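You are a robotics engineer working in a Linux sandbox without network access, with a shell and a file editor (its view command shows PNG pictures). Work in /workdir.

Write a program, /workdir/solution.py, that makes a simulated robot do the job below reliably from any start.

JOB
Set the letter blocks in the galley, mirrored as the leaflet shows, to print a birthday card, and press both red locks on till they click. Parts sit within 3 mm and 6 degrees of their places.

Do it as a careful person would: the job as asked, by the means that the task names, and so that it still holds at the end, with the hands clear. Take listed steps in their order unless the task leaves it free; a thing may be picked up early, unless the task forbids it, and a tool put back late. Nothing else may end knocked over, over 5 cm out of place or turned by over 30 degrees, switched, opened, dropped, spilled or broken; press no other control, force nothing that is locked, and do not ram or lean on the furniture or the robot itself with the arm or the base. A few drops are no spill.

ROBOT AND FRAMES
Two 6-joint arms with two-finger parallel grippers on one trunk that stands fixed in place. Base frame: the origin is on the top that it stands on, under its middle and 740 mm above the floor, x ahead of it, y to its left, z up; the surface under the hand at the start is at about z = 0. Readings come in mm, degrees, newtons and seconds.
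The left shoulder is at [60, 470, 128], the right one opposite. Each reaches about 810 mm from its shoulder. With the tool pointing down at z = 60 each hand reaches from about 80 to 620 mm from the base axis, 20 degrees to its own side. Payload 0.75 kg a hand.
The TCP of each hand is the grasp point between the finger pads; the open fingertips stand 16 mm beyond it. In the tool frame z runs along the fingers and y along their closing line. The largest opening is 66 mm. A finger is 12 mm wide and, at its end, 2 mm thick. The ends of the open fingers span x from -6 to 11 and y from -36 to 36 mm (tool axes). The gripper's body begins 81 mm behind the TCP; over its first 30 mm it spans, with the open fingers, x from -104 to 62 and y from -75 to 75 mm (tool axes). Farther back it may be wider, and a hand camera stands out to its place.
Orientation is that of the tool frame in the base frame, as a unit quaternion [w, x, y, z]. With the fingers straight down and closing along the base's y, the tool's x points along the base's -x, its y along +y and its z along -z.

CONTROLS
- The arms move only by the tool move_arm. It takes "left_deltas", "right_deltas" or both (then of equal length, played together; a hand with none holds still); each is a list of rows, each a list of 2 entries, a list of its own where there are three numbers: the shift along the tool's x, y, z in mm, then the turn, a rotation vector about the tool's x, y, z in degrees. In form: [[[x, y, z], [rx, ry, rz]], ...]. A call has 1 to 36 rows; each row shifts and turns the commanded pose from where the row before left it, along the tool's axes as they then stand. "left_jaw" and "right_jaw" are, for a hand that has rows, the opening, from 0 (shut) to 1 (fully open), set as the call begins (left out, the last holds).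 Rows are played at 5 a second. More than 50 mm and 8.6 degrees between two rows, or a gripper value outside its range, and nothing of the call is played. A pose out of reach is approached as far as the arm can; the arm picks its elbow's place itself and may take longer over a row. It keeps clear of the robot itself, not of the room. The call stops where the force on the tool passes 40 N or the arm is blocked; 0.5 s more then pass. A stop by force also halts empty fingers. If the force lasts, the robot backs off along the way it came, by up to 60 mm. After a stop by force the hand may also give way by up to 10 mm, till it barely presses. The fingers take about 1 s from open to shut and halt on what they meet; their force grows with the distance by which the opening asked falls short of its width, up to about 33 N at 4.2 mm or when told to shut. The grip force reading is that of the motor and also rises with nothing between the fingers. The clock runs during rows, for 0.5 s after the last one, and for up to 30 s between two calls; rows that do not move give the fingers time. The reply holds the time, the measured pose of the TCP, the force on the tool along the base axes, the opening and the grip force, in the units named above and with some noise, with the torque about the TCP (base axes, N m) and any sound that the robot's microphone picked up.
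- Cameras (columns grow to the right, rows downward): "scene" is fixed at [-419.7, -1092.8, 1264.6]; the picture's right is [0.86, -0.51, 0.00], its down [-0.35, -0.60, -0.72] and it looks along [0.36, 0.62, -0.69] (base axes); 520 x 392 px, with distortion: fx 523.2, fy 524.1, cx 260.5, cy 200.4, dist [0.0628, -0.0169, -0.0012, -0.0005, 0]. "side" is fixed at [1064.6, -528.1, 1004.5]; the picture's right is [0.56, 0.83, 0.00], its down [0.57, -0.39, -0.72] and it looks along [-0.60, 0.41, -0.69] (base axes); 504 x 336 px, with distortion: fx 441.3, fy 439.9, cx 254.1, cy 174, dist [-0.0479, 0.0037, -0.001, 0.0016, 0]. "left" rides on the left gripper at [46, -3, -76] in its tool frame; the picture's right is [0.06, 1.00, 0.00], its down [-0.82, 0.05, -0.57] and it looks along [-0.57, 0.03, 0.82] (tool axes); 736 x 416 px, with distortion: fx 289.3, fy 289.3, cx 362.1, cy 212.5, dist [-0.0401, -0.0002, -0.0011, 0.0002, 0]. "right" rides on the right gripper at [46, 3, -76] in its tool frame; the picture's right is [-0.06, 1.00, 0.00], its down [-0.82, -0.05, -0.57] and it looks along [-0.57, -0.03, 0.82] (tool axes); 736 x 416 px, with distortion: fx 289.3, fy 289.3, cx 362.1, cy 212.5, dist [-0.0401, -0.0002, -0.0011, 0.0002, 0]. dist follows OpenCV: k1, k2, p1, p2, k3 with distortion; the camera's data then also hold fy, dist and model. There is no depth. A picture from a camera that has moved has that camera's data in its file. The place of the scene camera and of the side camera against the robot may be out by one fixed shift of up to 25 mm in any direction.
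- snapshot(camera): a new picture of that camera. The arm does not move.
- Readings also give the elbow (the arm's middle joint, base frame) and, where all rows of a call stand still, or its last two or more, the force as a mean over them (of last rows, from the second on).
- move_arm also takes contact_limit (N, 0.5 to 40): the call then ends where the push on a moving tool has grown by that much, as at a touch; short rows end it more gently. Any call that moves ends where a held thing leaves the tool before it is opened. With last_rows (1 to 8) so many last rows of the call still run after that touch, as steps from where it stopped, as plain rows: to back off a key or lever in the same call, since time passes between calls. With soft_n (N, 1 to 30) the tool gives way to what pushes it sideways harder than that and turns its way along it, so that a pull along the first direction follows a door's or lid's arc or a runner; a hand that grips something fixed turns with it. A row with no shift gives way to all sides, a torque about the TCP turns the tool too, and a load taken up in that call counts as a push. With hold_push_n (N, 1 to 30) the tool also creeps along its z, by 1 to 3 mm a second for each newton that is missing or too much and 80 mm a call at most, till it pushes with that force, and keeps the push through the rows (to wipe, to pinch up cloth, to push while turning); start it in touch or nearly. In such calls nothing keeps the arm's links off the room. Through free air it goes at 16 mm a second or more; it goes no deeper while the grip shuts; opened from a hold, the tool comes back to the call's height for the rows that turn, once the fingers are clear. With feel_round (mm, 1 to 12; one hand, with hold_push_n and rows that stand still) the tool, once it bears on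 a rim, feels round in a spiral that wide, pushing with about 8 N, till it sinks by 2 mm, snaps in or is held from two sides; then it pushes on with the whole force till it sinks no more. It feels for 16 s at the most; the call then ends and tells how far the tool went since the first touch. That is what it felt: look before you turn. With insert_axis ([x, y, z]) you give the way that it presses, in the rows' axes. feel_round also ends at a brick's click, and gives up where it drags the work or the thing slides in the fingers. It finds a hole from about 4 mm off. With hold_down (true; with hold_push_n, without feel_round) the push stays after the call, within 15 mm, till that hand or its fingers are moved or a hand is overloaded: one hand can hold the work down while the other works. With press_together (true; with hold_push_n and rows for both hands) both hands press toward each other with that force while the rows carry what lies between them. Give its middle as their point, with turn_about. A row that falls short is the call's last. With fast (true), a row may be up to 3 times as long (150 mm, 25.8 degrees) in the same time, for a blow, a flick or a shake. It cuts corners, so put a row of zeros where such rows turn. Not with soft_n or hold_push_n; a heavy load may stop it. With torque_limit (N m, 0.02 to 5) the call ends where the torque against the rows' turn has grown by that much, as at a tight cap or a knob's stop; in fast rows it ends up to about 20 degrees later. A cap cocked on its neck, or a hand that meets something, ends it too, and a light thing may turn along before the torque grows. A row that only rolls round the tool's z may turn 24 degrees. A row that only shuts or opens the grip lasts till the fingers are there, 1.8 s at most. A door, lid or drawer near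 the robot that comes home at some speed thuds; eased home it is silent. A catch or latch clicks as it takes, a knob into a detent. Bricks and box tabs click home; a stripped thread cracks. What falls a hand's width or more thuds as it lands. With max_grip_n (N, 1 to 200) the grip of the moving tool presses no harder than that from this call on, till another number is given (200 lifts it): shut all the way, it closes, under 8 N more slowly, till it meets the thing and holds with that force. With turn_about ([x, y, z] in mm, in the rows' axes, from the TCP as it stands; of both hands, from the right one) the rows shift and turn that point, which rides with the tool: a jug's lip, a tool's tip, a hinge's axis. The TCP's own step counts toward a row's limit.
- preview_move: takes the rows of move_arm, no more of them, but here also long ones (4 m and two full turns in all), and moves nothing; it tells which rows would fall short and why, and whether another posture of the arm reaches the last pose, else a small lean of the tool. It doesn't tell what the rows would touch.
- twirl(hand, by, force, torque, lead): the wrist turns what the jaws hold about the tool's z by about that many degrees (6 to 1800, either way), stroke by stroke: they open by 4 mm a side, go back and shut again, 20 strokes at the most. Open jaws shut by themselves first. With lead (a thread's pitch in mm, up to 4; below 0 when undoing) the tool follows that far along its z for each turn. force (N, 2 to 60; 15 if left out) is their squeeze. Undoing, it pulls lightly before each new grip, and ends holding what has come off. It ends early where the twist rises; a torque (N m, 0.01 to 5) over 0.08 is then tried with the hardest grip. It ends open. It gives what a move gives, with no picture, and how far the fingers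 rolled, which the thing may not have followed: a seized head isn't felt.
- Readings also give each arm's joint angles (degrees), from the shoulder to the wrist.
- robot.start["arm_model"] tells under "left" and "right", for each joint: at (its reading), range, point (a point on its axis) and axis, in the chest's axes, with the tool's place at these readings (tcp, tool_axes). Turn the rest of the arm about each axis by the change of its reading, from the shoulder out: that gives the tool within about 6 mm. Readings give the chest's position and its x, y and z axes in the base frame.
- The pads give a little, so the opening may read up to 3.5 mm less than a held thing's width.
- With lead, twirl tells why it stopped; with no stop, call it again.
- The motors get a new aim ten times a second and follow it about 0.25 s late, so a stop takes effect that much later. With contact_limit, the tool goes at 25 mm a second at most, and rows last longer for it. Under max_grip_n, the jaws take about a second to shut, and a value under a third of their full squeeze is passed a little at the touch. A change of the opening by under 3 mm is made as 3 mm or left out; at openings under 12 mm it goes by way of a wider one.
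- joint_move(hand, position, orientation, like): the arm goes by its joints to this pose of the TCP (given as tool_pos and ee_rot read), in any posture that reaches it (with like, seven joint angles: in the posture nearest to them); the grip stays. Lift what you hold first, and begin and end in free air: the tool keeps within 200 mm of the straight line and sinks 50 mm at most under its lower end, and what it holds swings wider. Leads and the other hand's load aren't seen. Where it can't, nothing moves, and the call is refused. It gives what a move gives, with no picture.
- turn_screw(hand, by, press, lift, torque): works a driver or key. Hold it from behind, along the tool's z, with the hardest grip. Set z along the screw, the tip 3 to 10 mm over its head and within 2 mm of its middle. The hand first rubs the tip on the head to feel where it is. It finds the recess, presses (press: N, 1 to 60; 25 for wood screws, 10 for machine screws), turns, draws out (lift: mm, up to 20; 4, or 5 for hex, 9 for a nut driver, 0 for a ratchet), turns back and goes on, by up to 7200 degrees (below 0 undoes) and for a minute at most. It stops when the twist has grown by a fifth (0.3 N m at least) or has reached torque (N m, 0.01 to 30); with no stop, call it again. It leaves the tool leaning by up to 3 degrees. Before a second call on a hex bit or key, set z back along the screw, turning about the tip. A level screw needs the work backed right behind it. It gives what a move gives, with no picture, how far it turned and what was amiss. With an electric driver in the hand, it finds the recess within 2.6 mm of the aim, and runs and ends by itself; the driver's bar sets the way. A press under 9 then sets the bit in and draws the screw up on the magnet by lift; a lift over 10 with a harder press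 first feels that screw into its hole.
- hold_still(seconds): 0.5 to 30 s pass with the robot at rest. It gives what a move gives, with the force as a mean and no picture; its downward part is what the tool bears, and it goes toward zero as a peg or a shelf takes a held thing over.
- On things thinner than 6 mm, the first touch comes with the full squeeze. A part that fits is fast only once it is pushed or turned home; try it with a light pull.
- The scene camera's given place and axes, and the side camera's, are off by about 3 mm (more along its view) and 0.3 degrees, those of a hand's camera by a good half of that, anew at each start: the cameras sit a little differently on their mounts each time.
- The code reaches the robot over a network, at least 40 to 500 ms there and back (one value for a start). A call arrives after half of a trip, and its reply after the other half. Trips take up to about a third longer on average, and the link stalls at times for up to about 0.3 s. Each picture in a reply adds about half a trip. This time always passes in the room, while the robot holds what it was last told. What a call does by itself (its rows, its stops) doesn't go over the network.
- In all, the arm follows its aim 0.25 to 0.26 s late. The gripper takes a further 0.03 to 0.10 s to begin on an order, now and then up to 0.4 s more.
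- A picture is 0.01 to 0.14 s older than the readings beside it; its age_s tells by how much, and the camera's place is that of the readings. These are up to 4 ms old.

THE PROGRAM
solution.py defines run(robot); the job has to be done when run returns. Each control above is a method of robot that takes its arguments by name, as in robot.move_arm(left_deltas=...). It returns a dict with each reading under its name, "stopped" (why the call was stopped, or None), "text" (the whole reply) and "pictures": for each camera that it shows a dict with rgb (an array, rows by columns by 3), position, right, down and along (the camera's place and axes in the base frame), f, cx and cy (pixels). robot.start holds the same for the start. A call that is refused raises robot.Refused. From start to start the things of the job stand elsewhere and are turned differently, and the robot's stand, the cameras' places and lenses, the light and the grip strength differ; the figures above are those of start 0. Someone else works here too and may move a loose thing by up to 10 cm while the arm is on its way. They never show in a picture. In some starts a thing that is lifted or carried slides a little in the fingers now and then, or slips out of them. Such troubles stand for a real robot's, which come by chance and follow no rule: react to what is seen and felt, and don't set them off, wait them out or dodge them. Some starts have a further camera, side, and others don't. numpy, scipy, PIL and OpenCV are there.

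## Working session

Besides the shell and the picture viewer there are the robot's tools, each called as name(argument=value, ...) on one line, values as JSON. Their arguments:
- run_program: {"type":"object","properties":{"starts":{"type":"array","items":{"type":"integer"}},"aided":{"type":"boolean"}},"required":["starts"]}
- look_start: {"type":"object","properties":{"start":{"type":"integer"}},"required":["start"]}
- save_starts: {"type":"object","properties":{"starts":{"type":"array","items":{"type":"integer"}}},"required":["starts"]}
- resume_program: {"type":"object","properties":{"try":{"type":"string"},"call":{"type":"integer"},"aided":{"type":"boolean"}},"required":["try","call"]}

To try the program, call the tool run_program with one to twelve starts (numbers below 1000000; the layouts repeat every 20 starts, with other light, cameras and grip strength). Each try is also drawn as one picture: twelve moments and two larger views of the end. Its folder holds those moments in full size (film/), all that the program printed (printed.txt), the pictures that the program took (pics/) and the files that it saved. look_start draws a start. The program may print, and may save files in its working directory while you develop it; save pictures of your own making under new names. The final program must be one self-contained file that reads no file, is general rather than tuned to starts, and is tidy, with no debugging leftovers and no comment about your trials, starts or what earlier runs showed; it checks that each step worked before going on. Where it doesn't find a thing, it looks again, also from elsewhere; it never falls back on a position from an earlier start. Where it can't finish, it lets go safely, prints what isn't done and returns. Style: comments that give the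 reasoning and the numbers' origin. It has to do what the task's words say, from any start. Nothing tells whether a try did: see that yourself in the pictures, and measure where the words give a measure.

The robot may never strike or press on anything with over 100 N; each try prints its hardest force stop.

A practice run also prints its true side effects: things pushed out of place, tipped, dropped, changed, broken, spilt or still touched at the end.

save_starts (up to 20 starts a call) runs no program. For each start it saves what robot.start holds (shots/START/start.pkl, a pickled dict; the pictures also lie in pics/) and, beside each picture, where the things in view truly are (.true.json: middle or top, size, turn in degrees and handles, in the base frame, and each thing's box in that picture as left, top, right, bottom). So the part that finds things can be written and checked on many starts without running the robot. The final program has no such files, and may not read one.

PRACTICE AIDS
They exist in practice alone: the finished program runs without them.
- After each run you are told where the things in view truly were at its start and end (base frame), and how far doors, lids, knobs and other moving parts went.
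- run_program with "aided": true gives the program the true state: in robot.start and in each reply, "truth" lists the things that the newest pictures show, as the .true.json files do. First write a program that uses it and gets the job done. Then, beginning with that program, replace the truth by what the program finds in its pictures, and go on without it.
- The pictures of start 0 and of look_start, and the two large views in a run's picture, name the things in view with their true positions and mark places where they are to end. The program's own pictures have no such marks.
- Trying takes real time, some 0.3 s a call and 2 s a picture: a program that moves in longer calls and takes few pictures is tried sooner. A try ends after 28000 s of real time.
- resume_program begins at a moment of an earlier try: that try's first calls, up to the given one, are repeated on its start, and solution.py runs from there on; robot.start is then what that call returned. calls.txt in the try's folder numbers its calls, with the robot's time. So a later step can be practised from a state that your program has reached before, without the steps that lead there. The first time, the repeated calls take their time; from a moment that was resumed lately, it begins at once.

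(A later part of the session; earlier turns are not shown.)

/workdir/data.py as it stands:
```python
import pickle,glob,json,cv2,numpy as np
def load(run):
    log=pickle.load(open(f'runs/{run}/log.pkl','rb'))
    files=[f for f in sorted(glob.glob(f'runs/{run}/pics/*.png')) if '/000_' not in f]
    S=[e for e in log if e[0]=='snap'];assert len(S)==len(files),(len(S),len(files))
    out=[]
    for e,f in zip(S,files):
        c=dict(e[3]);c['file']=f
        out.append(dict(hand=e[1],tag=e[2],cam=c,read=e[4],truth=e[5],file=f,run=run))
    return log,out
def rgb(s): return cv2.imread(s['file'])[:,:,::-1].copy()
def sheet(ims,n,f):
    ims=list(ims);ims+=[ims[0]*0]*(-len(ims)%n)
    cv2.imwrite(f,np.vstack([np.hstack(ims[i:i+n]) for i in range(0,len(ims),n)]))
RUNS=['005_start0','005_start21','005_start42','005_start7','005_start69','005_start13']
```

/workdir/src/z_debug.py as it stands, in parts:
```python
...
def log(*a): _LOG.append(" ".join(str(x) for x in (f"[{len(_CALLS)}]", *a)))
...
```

```bash
cd /workdir; cat src/e_scene.py; cat src/z_debug.py; cat replay.py; cat brief.sh; cat p2.py
```

```text
# ---------------------------------------------------------------------------------------------- what is where

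class Scene:
    """What the pictures have shown of the galley, the loose parts, the set parts and the part in the hand."""

    def __init__(self, calibration):
        self.calibration = calibration
        self.places = list_places()
        self.parts = []
        self.galley = np.eye(4)     # as last seen, by the arm that saw it: better nearby than the filter's estimate
        self.galley_lost = False
        self.held = None            # a Part whose pose is in the tool's frame

    def camera(self, picture):
        return self.calibration.camera(picture.hand, picture.q)

    def set_parts(self):
        return [Part(p.kind, self.galley @ p.found) for p in self.places if p.found is not None]

    def clear_of_hand(self, picture):
        mask = picture.free.copy()
        if self.held:
            T = inverse(self.calibration.mount(picture.hand)) @ self.held.T
            picture.hide(mask, apply(T, corners(self.held.kind)), 4)
        return mask

    def fit_galley(self, picture):
        """Fits the galley where it is expected and, if the picture bears that out, learns from it."""
        expected, H, cov = self.calibration.expect(picture.hand, picture.q)
        start, doubt = expected, math.sqrt(max(cov[0, 0], cov[1, 1]))
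        if doubt > 4:
            angles = np.arange(-12, 13, 2) if cov[5, 5] > 4 else np.arange(-4, 5, 2)
            best = search_galley([picture], [inverse(expected)], (0, 0), min(3 * doubt, 45), angles, 2)[0][1]
            start = expected @ best
        mask = self.clear_of_hand(picture)
        for place in self.places:
            if place.found is not None:
                picture.hide(mask, apply(start @ place.found, corners(place.kind)), 4)
        reaches = [10, 7, 5, 3, 2] if doubt > 4 else [8, 5, 3, 2] if doubt > 1 else [4, 3, 2]
        fit = fit_edges(picture, galley_edges, expected, cov, reaches, start, mask)
        # The long edges fit anywhere along the rails: the cross edges in view have to agree by themselves.
        ends = fit.seen & (abs(fit.edges[:, Y + 3]) > 0.5)
        ok = fit.seen.sum() >= 50 and fit.quality > 0.7 and (ends.sum() < 10 or fit.good[ends].mean() > 0.45)
        log("    galley", picture.hand, f"doubt {doubt:.1f} q {fit.quality:.2f} n {fit.seen.sum()} ends {fit.good[ends].sum()}/{ends.sum()}", ok, untwist(inverse(expected) @ fit.T))   #D
        if not ok:
            return None
        self.calibration.update(expected, H, cov, fit)
        self.galley = self.camera(picture) @ fit.T
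        return fit

    def find_galley(self, pictures):
        """Searches the middle of the table for the galley; tells whether it is found."""
        guesses = []
        for _, T in search_galley(pictures, [self.camera(p) for p in pictures], (290, 0), 190, range(0, 360, 5), 3):
            if len(guesses) < 3 and all(abs(heading(inverse(T) @ other)) > 25 for other in guesses):
                guesses.append(T)
        before, best = (self.calibration.x, self.calibration.P), (0, None)
        for guess in guesses:
            self.calibration.x, self.calibration.P = (a.copy() for a in before)
            self.calibration.place_galley(guess)
            fits = [f for f in map(self.fit_galley, self.fullest_first(pictures)) if f]
            on_ends = sum(f.good[abs(f.edges[:, Y + 3]) > 0.5].sum() for f in fits)
            score = sum(f.good.sum() for f in fits) if on_ends >= 40 else 0
            log("  galley guess", guess[:2, 3], heading(guess), score, on_ends)   #D
            if score > best[0]:
                best = score, (self.calibration.x, self.calibration.P)
            if len(fits) == len(pictures) and score:
                break
        self.calibration.x, self.calibration.P = best[1] or before
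        self.galley = self.calibration.galley()
        self.galley_lost = best[0] == 0
        return not self.galley_lost

    def fullest_first(self, pictures):
        """Those pictures that should show the galley, by how much of it."""
        def in_view(picture):
            points = apply(inverse(self.camera(picture)) @ self.calibration.galley(), GALLEY_EDGES[:, :3])
            return np.sum(picture.sample(picture.free, picture.project(points)) * (points[:, 2] > 20))
        return sorted((p for p in pictures if in_view(p) > 100), key=in_view, reverse=True)

    def look_for_parts(self, picture, centre, x_span, y_span, leaflet):
        """Brings the list of loose parts up to date within a window round centre."""
        camera, mask = self.camera(picture), self.clear_of_hand(picture)
        window = inverse(camera) @ shift(*centre)
        height = camera[2, 3]
        seen = []
        for kind, fit, score in search_parts(picture, window, x_span, y_span, spread(3, 3, 4, 0.6, 0.6, 6), mask):
            T = camera @ fit.T
            on_leaflet = T[0, 3] > leaflet[0] + leaflet[1] * T[1, 3]        # it has pictures of the parts
            if not on_leaflet and all(apart(T, other.T) > 10 for other in self.set_parts()):
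                seen.append(Part(kind, T, score - height / 1000))           # a near look counts for more
        for part in seen:
            rivals = [p for p in self.parts if apart(p.T, part.T) < 16]
            if height < 200 or all(p.score < part.score for p in rivals):
                self.parts = [p for p in self.parts if p not in rivals] + [part]
        return seen

    def see_held(self, picture):
        """Measures the part in the hand anew; tells whether that worked.

        It may slide and turn between the pads, but they keep it centred and square. Depth and turn are hard to
        tell apart in the picture, so the part counts as unmoved unless that fits clearly worse."""
        kind, mount = self.held.kind, self.calibration.mount(picture.hand)
        to_part = np.kron(np.eye(2), self.held.T[:3, :3].T)
        prior, everywhere = inverse(mount) @ self.held.T, np.ones_like(picture.free)

        def fitted(T, slide, turning, reaches):
            cov = to_part @ spread(slide, 0.6, slide, 0.5, turning, 0.5) @ to_part.T
            return fit_edges(picture, part_edges(kind), T, cov, reaches, mask=everywhere)
        still = fitted(prior, 0.5, 0.15 if kind == LOCK else 1, [3, 2, 2])
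        moved = fitted(prior, 2.5, 4, [8, 5, 3, 2])
        if max(still.quality, moved.quality) < 0.6:
            guesses = [inverse(mount) @ shift(x, 0, z) @ shift(*PAD) @ turn(Y, angle) @ shift(*-PAD) @ self.held.T
                       for x in (-4, 0, 4) for z in (0, 6) for angle in (-24, -12, 0, 12, 24)]
            moved = max([moved] + [fitted(T, 2.5, 5, [8, 5, 3, 2]) for T in guesses], key=lambda fit: fit.quality)
        fit = moved if moved.quality > still.quality + 0.08 else still
        log("    held", f"q {still.quality:.2f} {moved.quality:.2f}", untwist(inverse(prior) @ fit.T), "MOVED" if fit is moved else "")   #D
        if fit.quality < 0.5:
            return False
        self.held.T = mount @ fit.T
        return True

    def see_set(self, picture, place):
        """Measures the part at a place anew; tells whether it is seen about where it was."""
        galley = inverse(self.camera(picture)) @ self.galley
        prior = galley @ at_height(level(place.found), FLOOR)
        cov = spread(2, 2, 2.5, 0.5, 0.5, 1) if place.kind == LOCK else spread(2, 1.5, 1.5, 1.5, 1.5, 3)
        fit = fit_edges(picture, part_edges(place.kind, body=False), prior, cov, reaches_for(picture, prior, 3),
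                        mask=self.clear_of_hand(picture))
        log("    set", place.name, f"q {fit.quality:.2f} seen {fit.seen.mean():.2f}", untwist(inverse(galley @ place.T) @ fit.T))   #D
        if fit.quality < 0.65 or fit.seen.mean() < 0.6:
            return False
        place.found = inverse(galley) @ fit.T
        return True

    def bare_table(self, pictures):
        """Spots in the middle with room for a part: where the table has the colour that it has round the galley."""
        step = 4
        xs, ys = np.arange(40, 480, step), np.arange(-260, 260, step)
        colours = []
        for picture in pictures:
            T = inverse(self.camera(picture))
            rgb = picture.plan(cv2.GaussianBlur(picture.rgb.astype(np.float32), (0, 0), 1.5), T, xs, ys, 0)
            hue = (rgb[..., 2] - rgb[..., 0]) / (rgb[..., 2] + rgb[..., 0] + 20)
            colours.append(np.where(picture.plan(picture.free, T, xs, ys, 0) > 0, hue, np.nan))
        hue = np.ma.median(np.ma.masked_invalid(colours), 0).filled(np.nan)
        x, y = np.meshgrid(xs, ys)
        local = apply(inverse(self.calibration.galley()), np.stack([x, y, 0 * x], -1))
        outside = np.hypot(np.maximum(abs(local[..., 0]) - 124, 0), np.maximum(abs(local[..., 1]) - 60, 0))
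        table = np.nanmedian(hue[(outside > 8) & (outside < 20)])
        bare = np.uint8((abs(hue - table) < max(0.06, 0.55 * abs(table))) & (outside > 0))
        room = cv2.distanceTransform(cv2.medianBlur(bare, 3), cv2.DIST_L2, 5) * step
        # A block's half diagonal is 22 mm; the rest is for the fingers and the error of this map.
        rows, columns = np.nonzero((room > 34) & (x >= 110) & (abs(y) < 200))
        spots = np.c_[xs[columns], ys[rows]]
        save("bare", np.uint8(np.clip(room * 4, 0, 255)))   #D
        return spots[peaks(np.minimum(room[rows, columns], 45) - abs(spots[:, 1]) / 100, spots, 0, 22)]



import pickle as _pickle, traceback as _tb
np.set_printoptions(linewidth=200, suppress=True, precision=2)
_CALLS, _LOG, _TRUTH = [], [], {}
def log(*a): _LOG.append(" ".join(str(x) for x in (f"[{len(_CALLS)}]", *a)))
def save(name, im): cv2.imwrite(f"dbg_{name}.png", im)
class _Spy:
    def __init__(s, robot): s._r = robot; s.start = robot.start; s.Refused = robot.Refused
    def __getattr__(s, name):
        def call(**kw):
            try: r = getattr(s._r, name)(**kw)
            except s.Refused as e:
                _CALLS.append((name, kw, str(e))); log('REFUSED', name, e); raise
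            c = dict(r); c['pictures'] = {k: {a: b for a, b in v.items() if a != 'rgb'} for k, v in (r.get('pictures') or {}).items()}
            _CALLS.append((name, kw, c))
            extra = [l for l in r['text'].split('\n') if not l.startswith(('left', 'right', 'chest', 'time', 'every', 'taken'))]
            if extra: log('TEXT', *extra)
            return r
        return call
_run = run
def run(robot):
    spy = _Spy(robot)
    try:
        _run(spy)
        if 'truth' in robot.start: spy.snapshot(camera='scene')
    except Exception: print(_tb.format_exc()[-700:])
    finally:
        print(sum('SETBACK' in l for l in _LOG), 'setbacks')
        open('log.txt', 'w').write('\n'.join(_LOG))
        _pickle.dump(({k: v for k, v in robot.start.items() if k != 'pictures'}, _CALLS), open('log.pkl', 'wb'))
"""replays a logged run with the solution.py that made it; collects every fit"""
import pickle,glob,cv2,sys,os,numpy as np
np.set_printoptions(linewidth=200,suppress=True,precision=2)
class Refused(Exception):pass
class End(BaseException):pass
class Robot:
    Refused=Refused
    def __init__(s,run,stop=10**9):
        s.start,s.calls=pickle.load(open(f'runs/{run}/log.pkl','rb'))[:2];s.i=0;s.stop=stop
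        s.files=[f for f in sorted(glob.glob(f'runs/{run}/pics/*.png'),key=lambda f:int(os.path.basename(f).split('_')[0])) if '/000_' not in f];s.k=0
    def __getattr__(s,name):
        def call(**kw):
            if s.i>=min(len(s.calls),s.stop) or s.calls[s.i][0]!=name:raise End(f'{s.i} {name}')
            r=s.calls[s.i][2];s.i+=1
            if isinstance(r,str):raise Refused(r)
            for c in r['pictures'].values():c['rgb']=cv2.imread(s.files[s.k])[:,:,::-1].copy();s.k+=1
            return r
        return call
def source(run=None):
    text=open(f'runs/{run}/solution.py').read() if run else ''.join(open(f).read() for f in sorted(glob.glob('src/*.py')))
    g={'__name__':'builtins'};exec(compile(text,'sol','exec'),g);g['save']=lambda n,im:cv2.imwrite(f'v/{n}.png',im);return g
def replay(run,stop=10**9,quiet=False,g=None):
    g=g or source(run);r=Robot(run,stop)
    if quiet:g['log']=lambda *a:0
    job=g['Job'](g['_Spy'](r))
    try:job.do()
    except (End,g['Setback']) as e:print('END',repr(e))
    return g,job,r
if __name__=='__main__':replay(sys.argv[1])
grep -E "==|SETBACK|STOPPED|TEXT|REFUSED|MOVED|NOT SET|parts |clicked|peck [1-9]|leaflet|calibration" runs/$1/log.txt | cut -c1-${2:-200}
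from replay import *
from data import sheet
g=source();HELD=pickle.load(open('heldlock.pkl','rb'));ims=[]
def pic(d):
    p=g['Picture'](dict(f=d['lens'][0,0],fy=d['lens'][1,1],cx=d['lens'][0,2],cy=d['lens'][1,2],dist=d['dist'],right=[1,0,0],down=[0,1,0],along=[0,0,1],position=[0,0,0],rgb=d['rgb']));p.free=d['free'];return p
if __name__=='__main__':
  for i in (0,1,2,3,9,11,14,16,19,20,24,25):
    run,d,prior,T=HELD[i];p=pic(d)
    E=g['lock_edges'](g['inverse'](T)[:3,3]);u,ac,off,seen,found=g['find_edges'](p,np.ones_like(p.free),T,E,3)
    im=cv2.resize(np.uint8(255*(p.rgb[105:235,305:425,::-1]/255)**.6),None,fx=3.1,fy=3.1,interpolation=cv2.INTER_CUBIC)
    for a,b,ok in zip(u,u+ac*off[:,None],found):
        cv2.circle(im,tuple(np.int32(((a+.5-(305,105))*3.1-.5).round())),1,(0,255,0),-1)
        if ok:cv2.circle(im,tuple(np.int32(((b+.5-(305,105))*3.1-.5).round())),1,(255,255,0),-1)
    ims.append(im)
  sheet(ims,4,'v/a.png')
```

```bash
cd /workdir; cat src/f_job.py
```

```text
# ---------------------------------------------------------------------------------------------- the job

class Job:
    def __init__(self, robot):
        self.calibration = Calibration()
        self.arms = {hand: Arm(robot, hand, self.calibration) for hand in SHOULDERS}
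        self.scene = Scene(self.calibration)
        self.planner = Planner(self.calibration)
        self.working = None         # the arm that isn't parked
        self.taken_from = None      # where the held part stood
        self.lost_at = np.eye(4)    # where a part was last missed
        self.failed = []            # plans that didn't work out

    # ------------------------------------------------------------------------------------------ getting about

    @staticmethod
    def parking(arm):
        return shift(290, arm.side * 390, 220) @ DOWN

    def use(self, hand):
        """Only one arm is out at a time."""
        if self.working and self.working.hand != hand:
            self.travel(self.working, self.parking(self.working), FULL_OPENING)
        self.working = self.arms.get(hand)
        return self.working

    def rise(self, arm, step=12):
        """Straight up, until the fingertips are as high as when carrying."""
        lack = CARRY + GRIP_HEIGHT - apply(arm.tool, TIP)[2]
        if lack > 6:
            arm.move(shift(z=lack) @ arm.tool, step=step)
        if not arm.aim_known:
            arm.jump(arm.tool)

    def travel(self, arm, goal, opening=None):
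        """To a pose at carrying height or above: straight if that is clear, else by way of roomier places."""
        self.rise(arm)
        start = arm.tool

        def drawn_in(T, share):
            easy = np.array([330, arm.side * 230, max(T[2, 3], 110)])
            return shift(*(share * (easy - T[:3, 3]))) @ T
        for share in (0, 0.3, 0.6, 1):
            path = arm.route([drawn_in(start, share), drawn_in(goal, share), goal] if share else [goal])
            tools = np.array([self.calibration.tool(arm.hand, q) for q in path])
            if (share == 1 or self.planner.keeps_clear(tools)) and arm.can_follow(path):
                if arm.follow(path, opening):
                    return
                break
        raise Setback("the arm can't get there")

    # ------------------------------------------------------------------------------------------ looking round

    @staticmethod
    def survey_poses(arm, shifted):
        """Views of the arm's half of the table. From this height each one adds a strip 100 mm deep."""
        return [shift(x, arm.side * (y - shifted), 220 - shifted) @ turn(Z, shifted) @ DOWN for x, y in
                ((235, 330), (320, 340), (405, 340), (405, 150), (320, 130), (235, 110), (150, 110), (160, 260))]

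    def pictures_from(self, arm, poses):
        pictures = []
        for T in poses:
            self.travel(arm, T, FULL_OPENING)
            pictures.append(arm.snapshot())
        return pictures

    def view_of(self, T, height, spins):
        """An arm and its pose for looking down on a frame's origin, with the tool spun by one of these angles."""
        views = [(self.planner.strain(hand, view) + 0.5 * (self.arms[hand] is not self.working) + abs(lean) / 20, hand, view)
                 for hand in self.arms for spin in spins for lean in (0, 12, -12, 24, -24)
                 for view in [level(T) @ turn(Z, spin) @ turn(Y, lean) @ shift(z=height) @ DOWN]]
        strain, hand, view = min(views, key=lambda v: v[0])
        if not np.isfinite(strain):
            raise Setback("there is no way to look there")
        return self.use(hand), view

    def galley_views(self, arm):
        """Pictures of the galley with the wrist turned and leant in several ways, which sets its errors apart."""
        pictures = []
        for along, spin, lean in ((70, 0, 12), (-70, 60, -12), (-70, 180, 12), (70, -100, -12)):
            view = self.calibration.galley() @ shift(along, 0, 140) @ turn(Z, spin) @ turn(Y, lean) @ DOWN
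            for share in np.arange(0, 0.6, 0.1):
                nearer = shift(*(share * (np.array([230, arm.side * 300, 140]) - view[:3, 3]))) @ view
                if self.planner.strain(arm.hand, nearer) < 1.2:
                    self.travel(arm, nearer)
                    pictures.append(arm.snapshot())
                    self.scene.fit_galley(pictures[-1])
                    break
        return pictures

    def explore(self):
        """Finds the galley, calibrates each arm on it, and then finds the leaflet, the parts and the bare table."""
        for arm in self.arms.values():
            arm.jump(self.parking(arm))
        everything, surveys = [], []
        for hand in self.arms:
            arm = self.use(hand)
            for shifted in (0, 30, -20):
                pictures = self.pictures_from(arm, self.survey_poses(arm, shifted))
                nominal = inverse(self.calibration.mounts[hand])
                self.calibration.shift_fingers(hand, finger_offset(pictures, nominal))
                for picture in pictures:
                    picture.hide_fingers(inverse(self.calibration.mount(hand)), arm.opening, 3)
                middle = [p for p in pictures if abs(p.read[1, 3]) < 200]
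                if everything and sum(bool(self.scene.fit_galley(p)) for p in self.scene.fullest_first(middle)) >= 2:
                    break
                if self.scene.find_galley(middle):
                    break
            else:
                raise Setback("the galley isn't to be seen")
            surveys += pictures
            pictures = pictures + self.galley_views(arm)
            # The first fits were linearised far from the truth; go over them again.
            self.calibration.forget(hand)
            self.calibration.loosen_galley(2, 0.5)
            for picture in self.scene.fullest_first(pictures):
                self.scene.fit_galley(picture)
            everything += pictures
            log("calibration", hand, self.calibration.x[Calibration.FIRST[hand]:][:16], self.calibration.x[32:])   #D
        leaflet = leaflet_plane(everything, [self.scene.camera(p) for p in everything])
        self.take_stock(surveys, np.array([520.0, 0, 0.5]) if leaflet is None else leaflet)
        if leaflet is None:         # then allow for one right behind the farthest thing
            outline = apply(self.calibration.galley(), GALLEY_EDGES[:, :3])
            leaflet = np.array([max([outline[:, 0].max()] + [p.T[0, 3] + 20 for p in self.scene.parts]) + 15, 0, 0.5])
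        self.planner.leaflet = leaflet
        spots = self.scene.bare_table(surveys)
        self.planner.free_spots = spots[spots[:, 0] < leaflet[0] + leaflet[1] * spots[:, 1] - 45]
        log("leaflet", leaflet, "spots", len(self.planner.free_spots))   #D
        log("parts", *[f"{p.kind}{np.round(p.T[:3, 3])}/{heading(p.T):.0f}/{p.score:.2f}" for p in self.scene.parts])   #D

    def take_stock(self, pictures, leaflet):
        for picture in pictures:
            x, y, z = self.scene.camera(picture)[:3, 3]
            self.scene.look_for_parts(picture, (x, y, TRAY_FLOOR / 2), (-0.1 * z, 0.9 * z), (-z, z), leaflet)

    def search(self, kind):
        """Looks for another part of a kind, beginning where one was last missed."""
        known = sum(p.kind == kind for p in self.scene.parts)
        near = self.lost_at
        for shifted in (0, 30, -20):
            for arm in sorted(self.arms.values(), key=lambda arm: -arm.side * near[1, 3]):
                for view in sorted(self.survey_poses(arm, shifted), key=lambda view: apart(view, near)):
                    self.take_stock(self.pictures_from(self.use(arm.hand), [view]), self.planner.leaflet)
                    if sum(p.kind == kind for p in self.scene.parts) > known:
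                        return True
        return False

    def find_galley_again(self):
        for shifted in (0, 30):
            for hand in self.arms:
                arm = self.use(hand)
                pictures = self.pictures_from(arm, self.survey_poses(arm, shifted)[3:7])
                if self.scene.find_galley(pictures):
                    return
        raise Setback("the galley isn't to be seen")

    def look_at_hand(self, arm):
        """A picture that updates the pose of the part in the hand, if there is one."""
        picture = arm.snapshot()
        if self.scene.held and not (self.holding(arm) and self.scene.see_held(picture)):
            raise Setback("the part has slipped")
        return picture

    def look_at_galley(self, arm):
        """A picture that also updates the galley's pose, which each touch may shift a little."""
        picture = self.look_at_hand(arm)
        for distance, angle in ((0.6, 0.25), (8, 3)):
            self.calibration.loosen_galley(distance, angle)
            if self.scene.fit_galley(picture):
                return picture
        self.scene.galley_lost = True
        raise Setback("the galley isn't where it was")

    # ------------------------------------------------------------------------------------------ picking up

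    def choose(self, place):
        """The easiest plan for a place, or None. Where a letter comes twice, the other place gets its due."""
        scene = self.scene
        parts = [p for p in scene.parts if p.kind == place.kind]
        later = [p for p in scene.places if p.kind == place.kind and p.found is None and p is not place]

        def plans(part, target):
            return self.planner.plans(part, target, [p for p in scene.parts if p is not part] + scene.set_parts(),
                                      scene.set_parts())

        def due(part):
            if not later or len(parts) < 2:
                return 0
            return min([p.cost for other in parts if other is not part for p in plans(other, later[0])[:1]] + [5])

        def distrust(plan):
            alike = [old for old in self.failed if old.hand == plan.hand and apart(old.part.T, plan.part.T) < 15]
            return sum(0.2 + np.allclose(old.facing @ old.grasp, plan.facing @ plan.grasp, atol=0.1) for old in alike)
        options = [(plan.cost + extra + distrust(plan), plan)
                   for part in parts for extra in [due(part)] for plan in plans(part, place)]
        return min(options, key=lambda option: option[0])[1] if options else None

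    def look_at_part(self, arm, part):
        """A close look at a part; returns it as it is now."""
        picture = arm.snapshot()
        self.scene.parts.remove(part)
        seen = self.scene.look_for_parts(picture, part.T[:3, 3], (-50, 50), (-50, 50), self.planner.leaflet)
        same = [p for p in seen if p.kind == part.kind and apart(p.T, part.T) < 20]
        if not same:
            self.lost_at = part.T
            raise Setback("the part isn't where it was")
        log("  part", part.kind, untwist(inverse(part.T) @ same[0].T), f"z {same[0].T[2, 3]:.1f} score {same[0].score:.2f}")   #D
        return same[0]

    def pick(self, plan):
        arm, part, grasp = self.use(plan.hand), plan.part, plan.grasp
        meant = level(part.T) @ plan.facing
        self.travel(arm, at_height(meant, CARRY) @ grasp, plan.opening)
        # Look from carrying height, then again with the fingertips 8 mm over the part.
        for lift in (size(part.kind)[2] + 8 - GRIP_HEIGHT, None):
            part = self.look_at_part(arm, part)
            if part.kind == LOCK:
                meant = shift(*part.T[:3, 3]) @ turn(Z, heading(meant))
            else:
                now = min((level(part.T) @ f for f in look_alikes(part.kind)), key=lambda T: abs(heading(inverse(meant) @ T)))
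                if abs(heading(inverse(meant) @ now)) > 12:
                    raise Setback("the part has been turned")
                meant = now
            if lift:
                arm.move(shift(z=lift) @ meant @ grasp, step=12)
        spare = (plan.opening - size(part.kind)[0 if abs(grasp[0, 1]) > 0.5 else 1]) / 2
        arm.settle(inverse(grasp), shift(z=size(part.kind)[2] + 8 - GRIP_HEIGHT) @ meant, spare - 2, 5)
        arm.move(meant @ grasp, step=7, free=False)
        miss = arm.settle(inverse(grasp), meant, 1.8, 1.8)
        if np.abs(miss[:3]).max() > 3.5:
            raise Setback("the fingers don't get down round the part")
        arm.grip(0)
        width = plan.opening - 2 * spare
        log("  gripped", arm.opening, width)   #D
        if not width - 4.5 < arm.opening < width + 2:        # the pads give by up to 3.5 mm
            arm.grip(plan.opening)
            raise Setback("the fingers didn't close on the part")
        self.scene.parts.remove(part)
        self.taken_from = meant
        # The pads centre the part and square it up; what is left is how it sits between them.
        held = inverse(arm.tool) @ meant
        ideal = inverse(grasp)
        pitch = untwist(held @ grasp)[3 + Y]
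        self.scene.held = Part(part.kind, shift(held[0, 3], 0, held[2, 3]) @ turn(Y, pitch) @ shift(*-ideal[:3, 3]) @ ideal)
        self.rise(arm)
        self.look_at_hand(arm)
        log("  in hand", untwist(grasp @ self.scene.held.T))   #D
        return arm

    # ------------------------------------------------------------------------------------------ putting down

    @staticmethod
    def holding(arm):
        """Told to shut, the fingers stay apart only on a part; the thinnest is 12.5 mm."""
        return arm.opening > 6

    def let_go(self, arm):
        """Opens by 4 mm a side, which fits between the two lines, and goes straight up."""
        arm.relax()
        arm.grip(arm.opening + 9)
        self.scene.held = None
        self.rise(arm, step=8)

    def put_down(self, arm, spot):
        """Stands the held part on a free spot."""
        held = self.scene.held
        self.travel(arm, at_height(spot, CARRY) @ inverse(held.T))
        self.scene.see_held(arm.snapshot())
        arm.move(shift(z=12) @ spot @ inverse(held.T), step=12)
        arm.lower(held.T, shift(z=-8) @ spot)
        self.lost_at = arm.tool @ held.T
        if self.holding(arm):
            self.scene.parts.append(Part(held.kind, level(self.lost_at)))
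        self.let_go(arm)

    def in_galley(self, arm):
        """The held part's pose in the galley's frame."""
        return inverse(self.scene.galley) @ arm.tool @ self.scene.held.T

    def bring_over(self, arm, T):
        """Brings the held part to T in the galley's frame, with a look from carrying height and one from there."""
        scene = self.scene
        self.travel(arm, self.calibration.galley() @ at_height(T, CARRY) @ inverse(scene.held.T))
        self.look_at_galley(arm)
        arm.move(scene.galley @ T @ inverse(scene.held.T), step=10)
        self.look_at_galley(arm)

    def leave(self, arm, place):
        """Lets go of the part at its place and checks how it sits."""
        place.found = self.in_galley(arm)
        self.let_go(arm)
        picture = self.look_at_galley(arm)
        if not (self.scene.see_set(picture, place) and place.suits(place.found)):
            self.inspect([place])
        elif place.before:
            self.scene.see_set(picture, place.before)

    def set_block(self, arm, place):
        """Lowers the block into its channel 3.5 mm short of its neighbour, then pushes it up to its place."""
        scene, held = self.scene, self.scene.held
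        entry = shift(-3.5 + min(0, place.before.found[0, 3] - place.before.T[0, 3]) if place.before else -3.5) @ place.T
        self.bring_over(arm, at_height(shift(-1) @ entry, RAIL_TOP + 6))

        def miss_after(goal, step):
            arm.steer(held.T, scene.galley @ goal, free=False, step=step)
            self.look_at_galley(arm)
            return untwist(inverse(place.T) @ self.in_galley(arm))
        aside = 0.0
        for attempt in range(10):
            arm.settle(held.T, scene.galley @ at_height(entry, RAIL_TOP + 4), (1.5, 0.5), 2.5)
            miss = miss_after(shift(0, aside, -2) @ entry, 4)
            log("  peck", attempt, miss)   #D
            if miss[Z] < (RAIL_TOP - FLOOR) / 2 + 1:
                break
            # It has landed on a rail. If it seems centred all the same, the pictures are off: try to either side.
            aside = aside - 0.4 * miss[Y] if abs(miss[Y]) > 0.6 else (0.6, -0.6, 1.1, -1.1)[attempt % 4]
        else:
            raise Setback("the block doesn't go into its channel")
        for beyond in (1.5, 2.5, 3.5, 5, 7):
            if miss[X] > -0.4 and miss[Z] < 2:
                break
            miss = miss_after(shift(beyond, miss[Y], -1.5) @ place.T, 2)
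            log("  slide", beyond, miss)   #D
        self.leave(arm, place)

    def set_lock(self, arm, place):
        """Feels the lock onto its pin, whose chamfer forgives about a millimetre, and presses it while holding it."""
        scene, held = self.scene, self.scene.held
        self.bring_over(arm, at_height(shift(-2) @ place.T, PIN_TOP + 6))       # clear of the last block
        clicks = arm.clicks
        rings = [turn(Z, angle) @ shift(radius) @ turn(Z, -angle) for radius, angles in
                 ((0, (0, 0)), (1.3, (180, 0, 90, 270)), (2.2, range(180, 540, 45))) for angle in angles]
        for offset in rings:
            arm.settle(held.T, scene.galley @ at_height(offset @ place.T, PIN_TOP + 4), 0.6, 2.5, tries=6)
            arm.lower(held.T, scene.galley @ offset @ shift(z=-2) @ place.T)
            self.look_at_galley(arm)
            miss = untwist(inverse(place.T) @ self.in_galley(arm))
            log("  peck", offset[:2, 3], miss)   #D
            if miss[Z] < (PIN_TOP - FLOOR) / 2:
                break
        else:
            raise Setback("the lock doesn't go onto its pin")
        place.clicked = arm.clicks > clicks or arm.press()
        log("  clicked", place.clicked)   #D
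        self.leave(arm, place)

    def press_lock(self, place):
        """Presses a lock from above with shut fingertips: they can give more than the 25 N at which a grip slides."""
        top = shift(z=LOCK_TOP) @ place.T
        arm, view = self.view_of(self.scene.galley @ top, 60, (0, 180))
        self.travel(arm, view, 45)
        self.look_at_galley(arm)
        tip = inverse(pose(Rotation.from_matrix(self.scene.galley[:3, :3].T @ view[:3, :3]), (0, 0, 0)) @ shift(*-TIP))
        arm.move(self.scene.galley @ shift(z=8) @ top @ inverse(tip), 0, step=12)
        arm.grip(0)
        arm.settle(tip, self.scene.galley @ shift(z=6) @ top, 1.5, 3)
        clicks = arm.clicks
        arm.lower(tip, self.scene.galley @ shift(z=-4) @ top)
        place.clicked = arm.clicks > clicks or arm.press()
        log("  clicked from above", place.clicked)   #D
        self.rise(arm)
        self.inspect([place])

    # ------------------------------------------------------------------------------------------ the whole

    def inspect(self, places):
        """Looks at these set parts from above. One that doesn't sit well counts as loose again."""
        scene, unsure = self.scene, list(places)
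        for height, spins in ((120, (90, 270)), (90, (0, 180)), (150, (45, 135, 225, 315))):
            for _, y, _, _ in LINES:
                line = [p for p in unsure if p.T[1, 3] == y]
                if line:
                    arm, view = self.view_of(scene.galley @ shift(np.mean([p.T[0, 3] for p in line]), y), height, spins)
                    self.travel(arm, view, FULL_OPENING)
                    picture = self.look_at_galley(arm)
                    unsure = [p for p in unsure if not (p in line and scene.see_set(picture, p) and p.suits(p.found))]
        for place in unsure:
            log("NOT SET", place.name)   #D
            self.lost_at = scene.galley @ place.found
            scene.parts.append(Part(place.kind, self.lost_at))
            place.found, place.clicked = None, False

    def advance(self, place):
        """One step towards filling a place."""
        if self.scene.galley_lost:
            self.find_galley_again()
        if place.found is not None:
            return self.press_lock(place)
        plan = self.choose(place)
        if plan is None:
            if not self.search(place.kind):
                raise Impasse("no such part is to be seen within reach")
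            return
        log("==", place.name, plan.hand, f"cost {plan.cost:.2f} lean {180 - tilt(plan.grasp):.0f} open {plan.opening:.0f}", plan.part.T[:3, 3], "" if plan.stopover is None else plan.stopover[:2, 3])   #D
        self.failed.append(plan)
        arm = self.pick(plan)
        if plan.stopover is not None:
            self.put_down(arm, plan.stopover)
        else:
            (self.set_lock if place.kind == LOCK else self.set_block)(arm, place)
        self.failed.pop()

    def free_hand(self):
        """After a setback: puts back what is held and lifts the hand."""
        arm = self.working
        if self.scene.held and self.holding(arm):
            try:
                return self.put_down(arm, self.taken_from)
            except Setback:         # then set it down right here
                if self.holding(arm):
                    arm.lower(self.scene.held.T, at_height(level(arm.tool @ self.scene.held.T), -8))
                    self.let_go(arm)
        if self.scene.held:
            self.lost_at, self.scene.held = arm.tool, None
        if self.scene.held is None and arm:
            self.rise(arm)

    def do(self):
        self.explore()
        places = self.scene.places
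        steps = dict.fromkeys(places + [None], 0)
        checked = False
        while True:
            place = next((p for p in places if not p.done), None)
            if place is None and checked:
                return
            steps[place] += 1
            if steps[place] > 14:
                raise Impasse("it has been tried often enough")
            try:
                # The blocks are looked over before the locks shut them in, and everything again at the end.
                if not checked and (place is None or place.kind == LOCK):
                    self.inspect([p for p in places if p.found is not None])
                    checked = True
                else:
                    checked = False
                    self.advance(place)
            except Setback as setback:
                log("SETBACK", setback)   #D
                self.free_hand()

    def finish(self):
        """Leaves the hands empty and clear of the work."""
        self.free_hand()
        self.use(None)


def run(robot):
    job = Job(robot)
    for stage in (job.do, job.finish):
        try:
            stage()
        except (Impasse, Setback, robot.Refused) as trouble:
            print("Stopped:", trouble)
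    missing = [place.name for place in job.scene.places if not place.done]
    print("Not done: " + "; ".join(missing) if missing else "Both words are set and both locks have clicked.")
```

```bash
cd /workdir; ls runs | tail -20; cat data.py; cat build.py; python3 - <<'E'
import pickle
s,c=pickle.load(open('runs/013_start9/log.pkl','rb'))[:2]
print(len(c))
k=[i for i,x in enumerate(c) if x[0]=='snapshot'][40]
print(c[k][2]['truth'])
print(c[k][2]['text'])
E
cat runs/013_start7/printed.txt; tail -3 runs/013_start7/calls.txt; ls runs/013_start7/pics | wc -l
```

```text
004_start0
005_start0
005_start13
005_start21
005_start42
005_start69
005_start7
006_start0
007_start0
008_start0
009_start0
010_start0
010_start2
010_start7
011_start0
012_start2
013_start0
013_start2
013_start7
013_start9
import pickle,glob,json,cv2,numpy as np
def load(run):
    log=pickle.load(open(f'runs/{run}/log.pkl','rb'))
    files=[f for f in sorted(glob.glob(f'runs/{run}/pics/*.png')) if '/000_' not in f]
    S=[e for e in log if e[0]=='snap'];assert len(S)==len(files),(len(S),len(files))
    out=[]
    for e,f in zip(S,files):
        c=dict(e[3]);c['file']=f
        out.append(dict(hand=e[1],tag=e[2],cam=c,read=e[4],truth=e[5],file=f,run=run))
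    return log,out
def rgb(s): return cv2.imread(s['file'])[:,:,::-1].copy()
def sheet(ims,n,f):
    ims=list(ims);ims+=[ims[0]*0]*(-len(ims)%n)
    cv2.imwrite(f,np.vstack([np.hstack(ims[i:i+n]) for i in range(0,len(ims),n)]))
RUNS=['005_start0','005_start21','005_start42','005_start7','005_start69','005_start13']
import glob,sys
final='final' in sys.argv
s=''.join(open(f).read() for f in sorted(glob.glob('src/*.py')) if not(final and 'z_' in f))
if final:s=''.join(l for l in s.splitlines(True) if not l.rstrip().endswith('#D'))
compile(s,'solution.py','exec');open('solution.py','w').write(s);print(len(s.splitlines()),'lines')
592
[{'name': 'type galley', 'centre': [278.0, 15.0, 10.0], 'size': [248.0, 120.0, 20.0], 'yaw': -4.0, 'tilt': 0, 'foot_top_z': [0.0, 20.0]}, {'name': 'letter h block', 'centre': [343.0, 39.0, 18.0], 'size': [26.0, 34.0, 23.0], 'yaw': -4.0, 'tilt': 0, 'foot_top_z': [6.0, 29.0]}, {'name': 'letter a block', 'centre': [279.0, 177.0, 17.0], 'size': [28.0, 34.0, 23.0], 'yaw': 61.0, 'tilt': 0, 'foot_top_z': [5.0, 28.0]}, {'name': 'letter p block', 'centre': [240.0, -315.0, 17.0], 'size': [23.0, 34.0, 23.0], 'yaw': 175.0, 'tilt': 0, 'foot_top_z': [5.0, 28.0]}, {'name': 'letter p block', 'centre': [253.0, -202.0, 17.0], 'size': [23.0, 34.0, 23.0], 'yaw': -103.0, 'tilt': 0, 'foot_top_z': [5.0, 28.0]}, {'name': 'letter y block', 'centre': [275.0, 250.0, 17.0], 'size': [27.0, 34.0, 23.0], 'yaw': -94.0, 'tilt': 0, 'foot_top_z': [5.0, 28.0]}, {'name': 'letter b block', 'centre': [397.0, -457.0, 12.0], 'size': [24.0, 34.0, 23.0], 'yaw': -173.0, 'tilt': 0, 'foot_top_z': [0.0, 23.0]}, {'name': 'letter i block', 'centre': [342.0, -412.0, 17.0], 'size': [12.0, 34.0, 23.0], 'yaw': -128.0, 'tilt': 0, 'foot_top_z': [5.0, 28.0]}, {'name': 'letter r block', 'centre': [292.0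, 309.0, 17.0], 'size': [24.0, 34.0, 23.0], 'yaw': 3.0, 'tilt': 0, 'foot_top_z': [5.0, 28.0]}, {'name': 'letter t block', 'centre': [364.0, 263.0, 17.0], 'size': [22.0, 34.0, 23.0], 'yaw': -160.0, 'tilt': 0, 'foot_top_z': [5.0, 28.0]}, {'name': 'letter h block', 'centre': [242.0, -262.0, 17.0], 'size': [26.0, 34.0, 23.0], 'yaw': 51.0, 'tilt': 0, 'foot_top_z': [5.0, 28.0]}, {'name': 'letter d block', 'centre': [342.0, -365.0, 17.0], 'size': [25.0, 34.0, 23.0], 'yaw': 2.0, 'tilt': 0, 'foot_top_z': [5.0, 28.0]}, {'name': 'letter a block', 'centre': [412.0, 206.0, 57.0], 'size': [28.0, 34.0, 23.0], 'yaw': -5.0, 'tilt': 1, 'foot_top_z': [45.0, 69.0]}, {'name': 'letter y block', 'centre': [187.0, 146.0, 17.0], 'size': [27.0, 34.0, 23.0], 'yaw': 19.0, 'tilt': 0, 'foot_top_z': [5.0, 28.0]}, {'name': 'line lock', 'centre': [272.0, 355.0, 18.0], 'size': [24.0, 24.0, 26.0], 'yaw': -14.0, 'tilt': 0, 'foot_top_z': [5.0, 31.0]}, {'name': 'line lock', 'centre': [232.0, -458.0, 13.0], 'size': [24.0, 24.0, 26.0], 'yaw': -135.0, 'tilt': 0, 'foot_top_z': [0.0, 26.0]}]
taken
Both words are set and both locks have clicked.
2 setbacks
788 1137.8 s preview_move
789 1141.1 s move_arm
790 1141.5 s snapshot
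462
```

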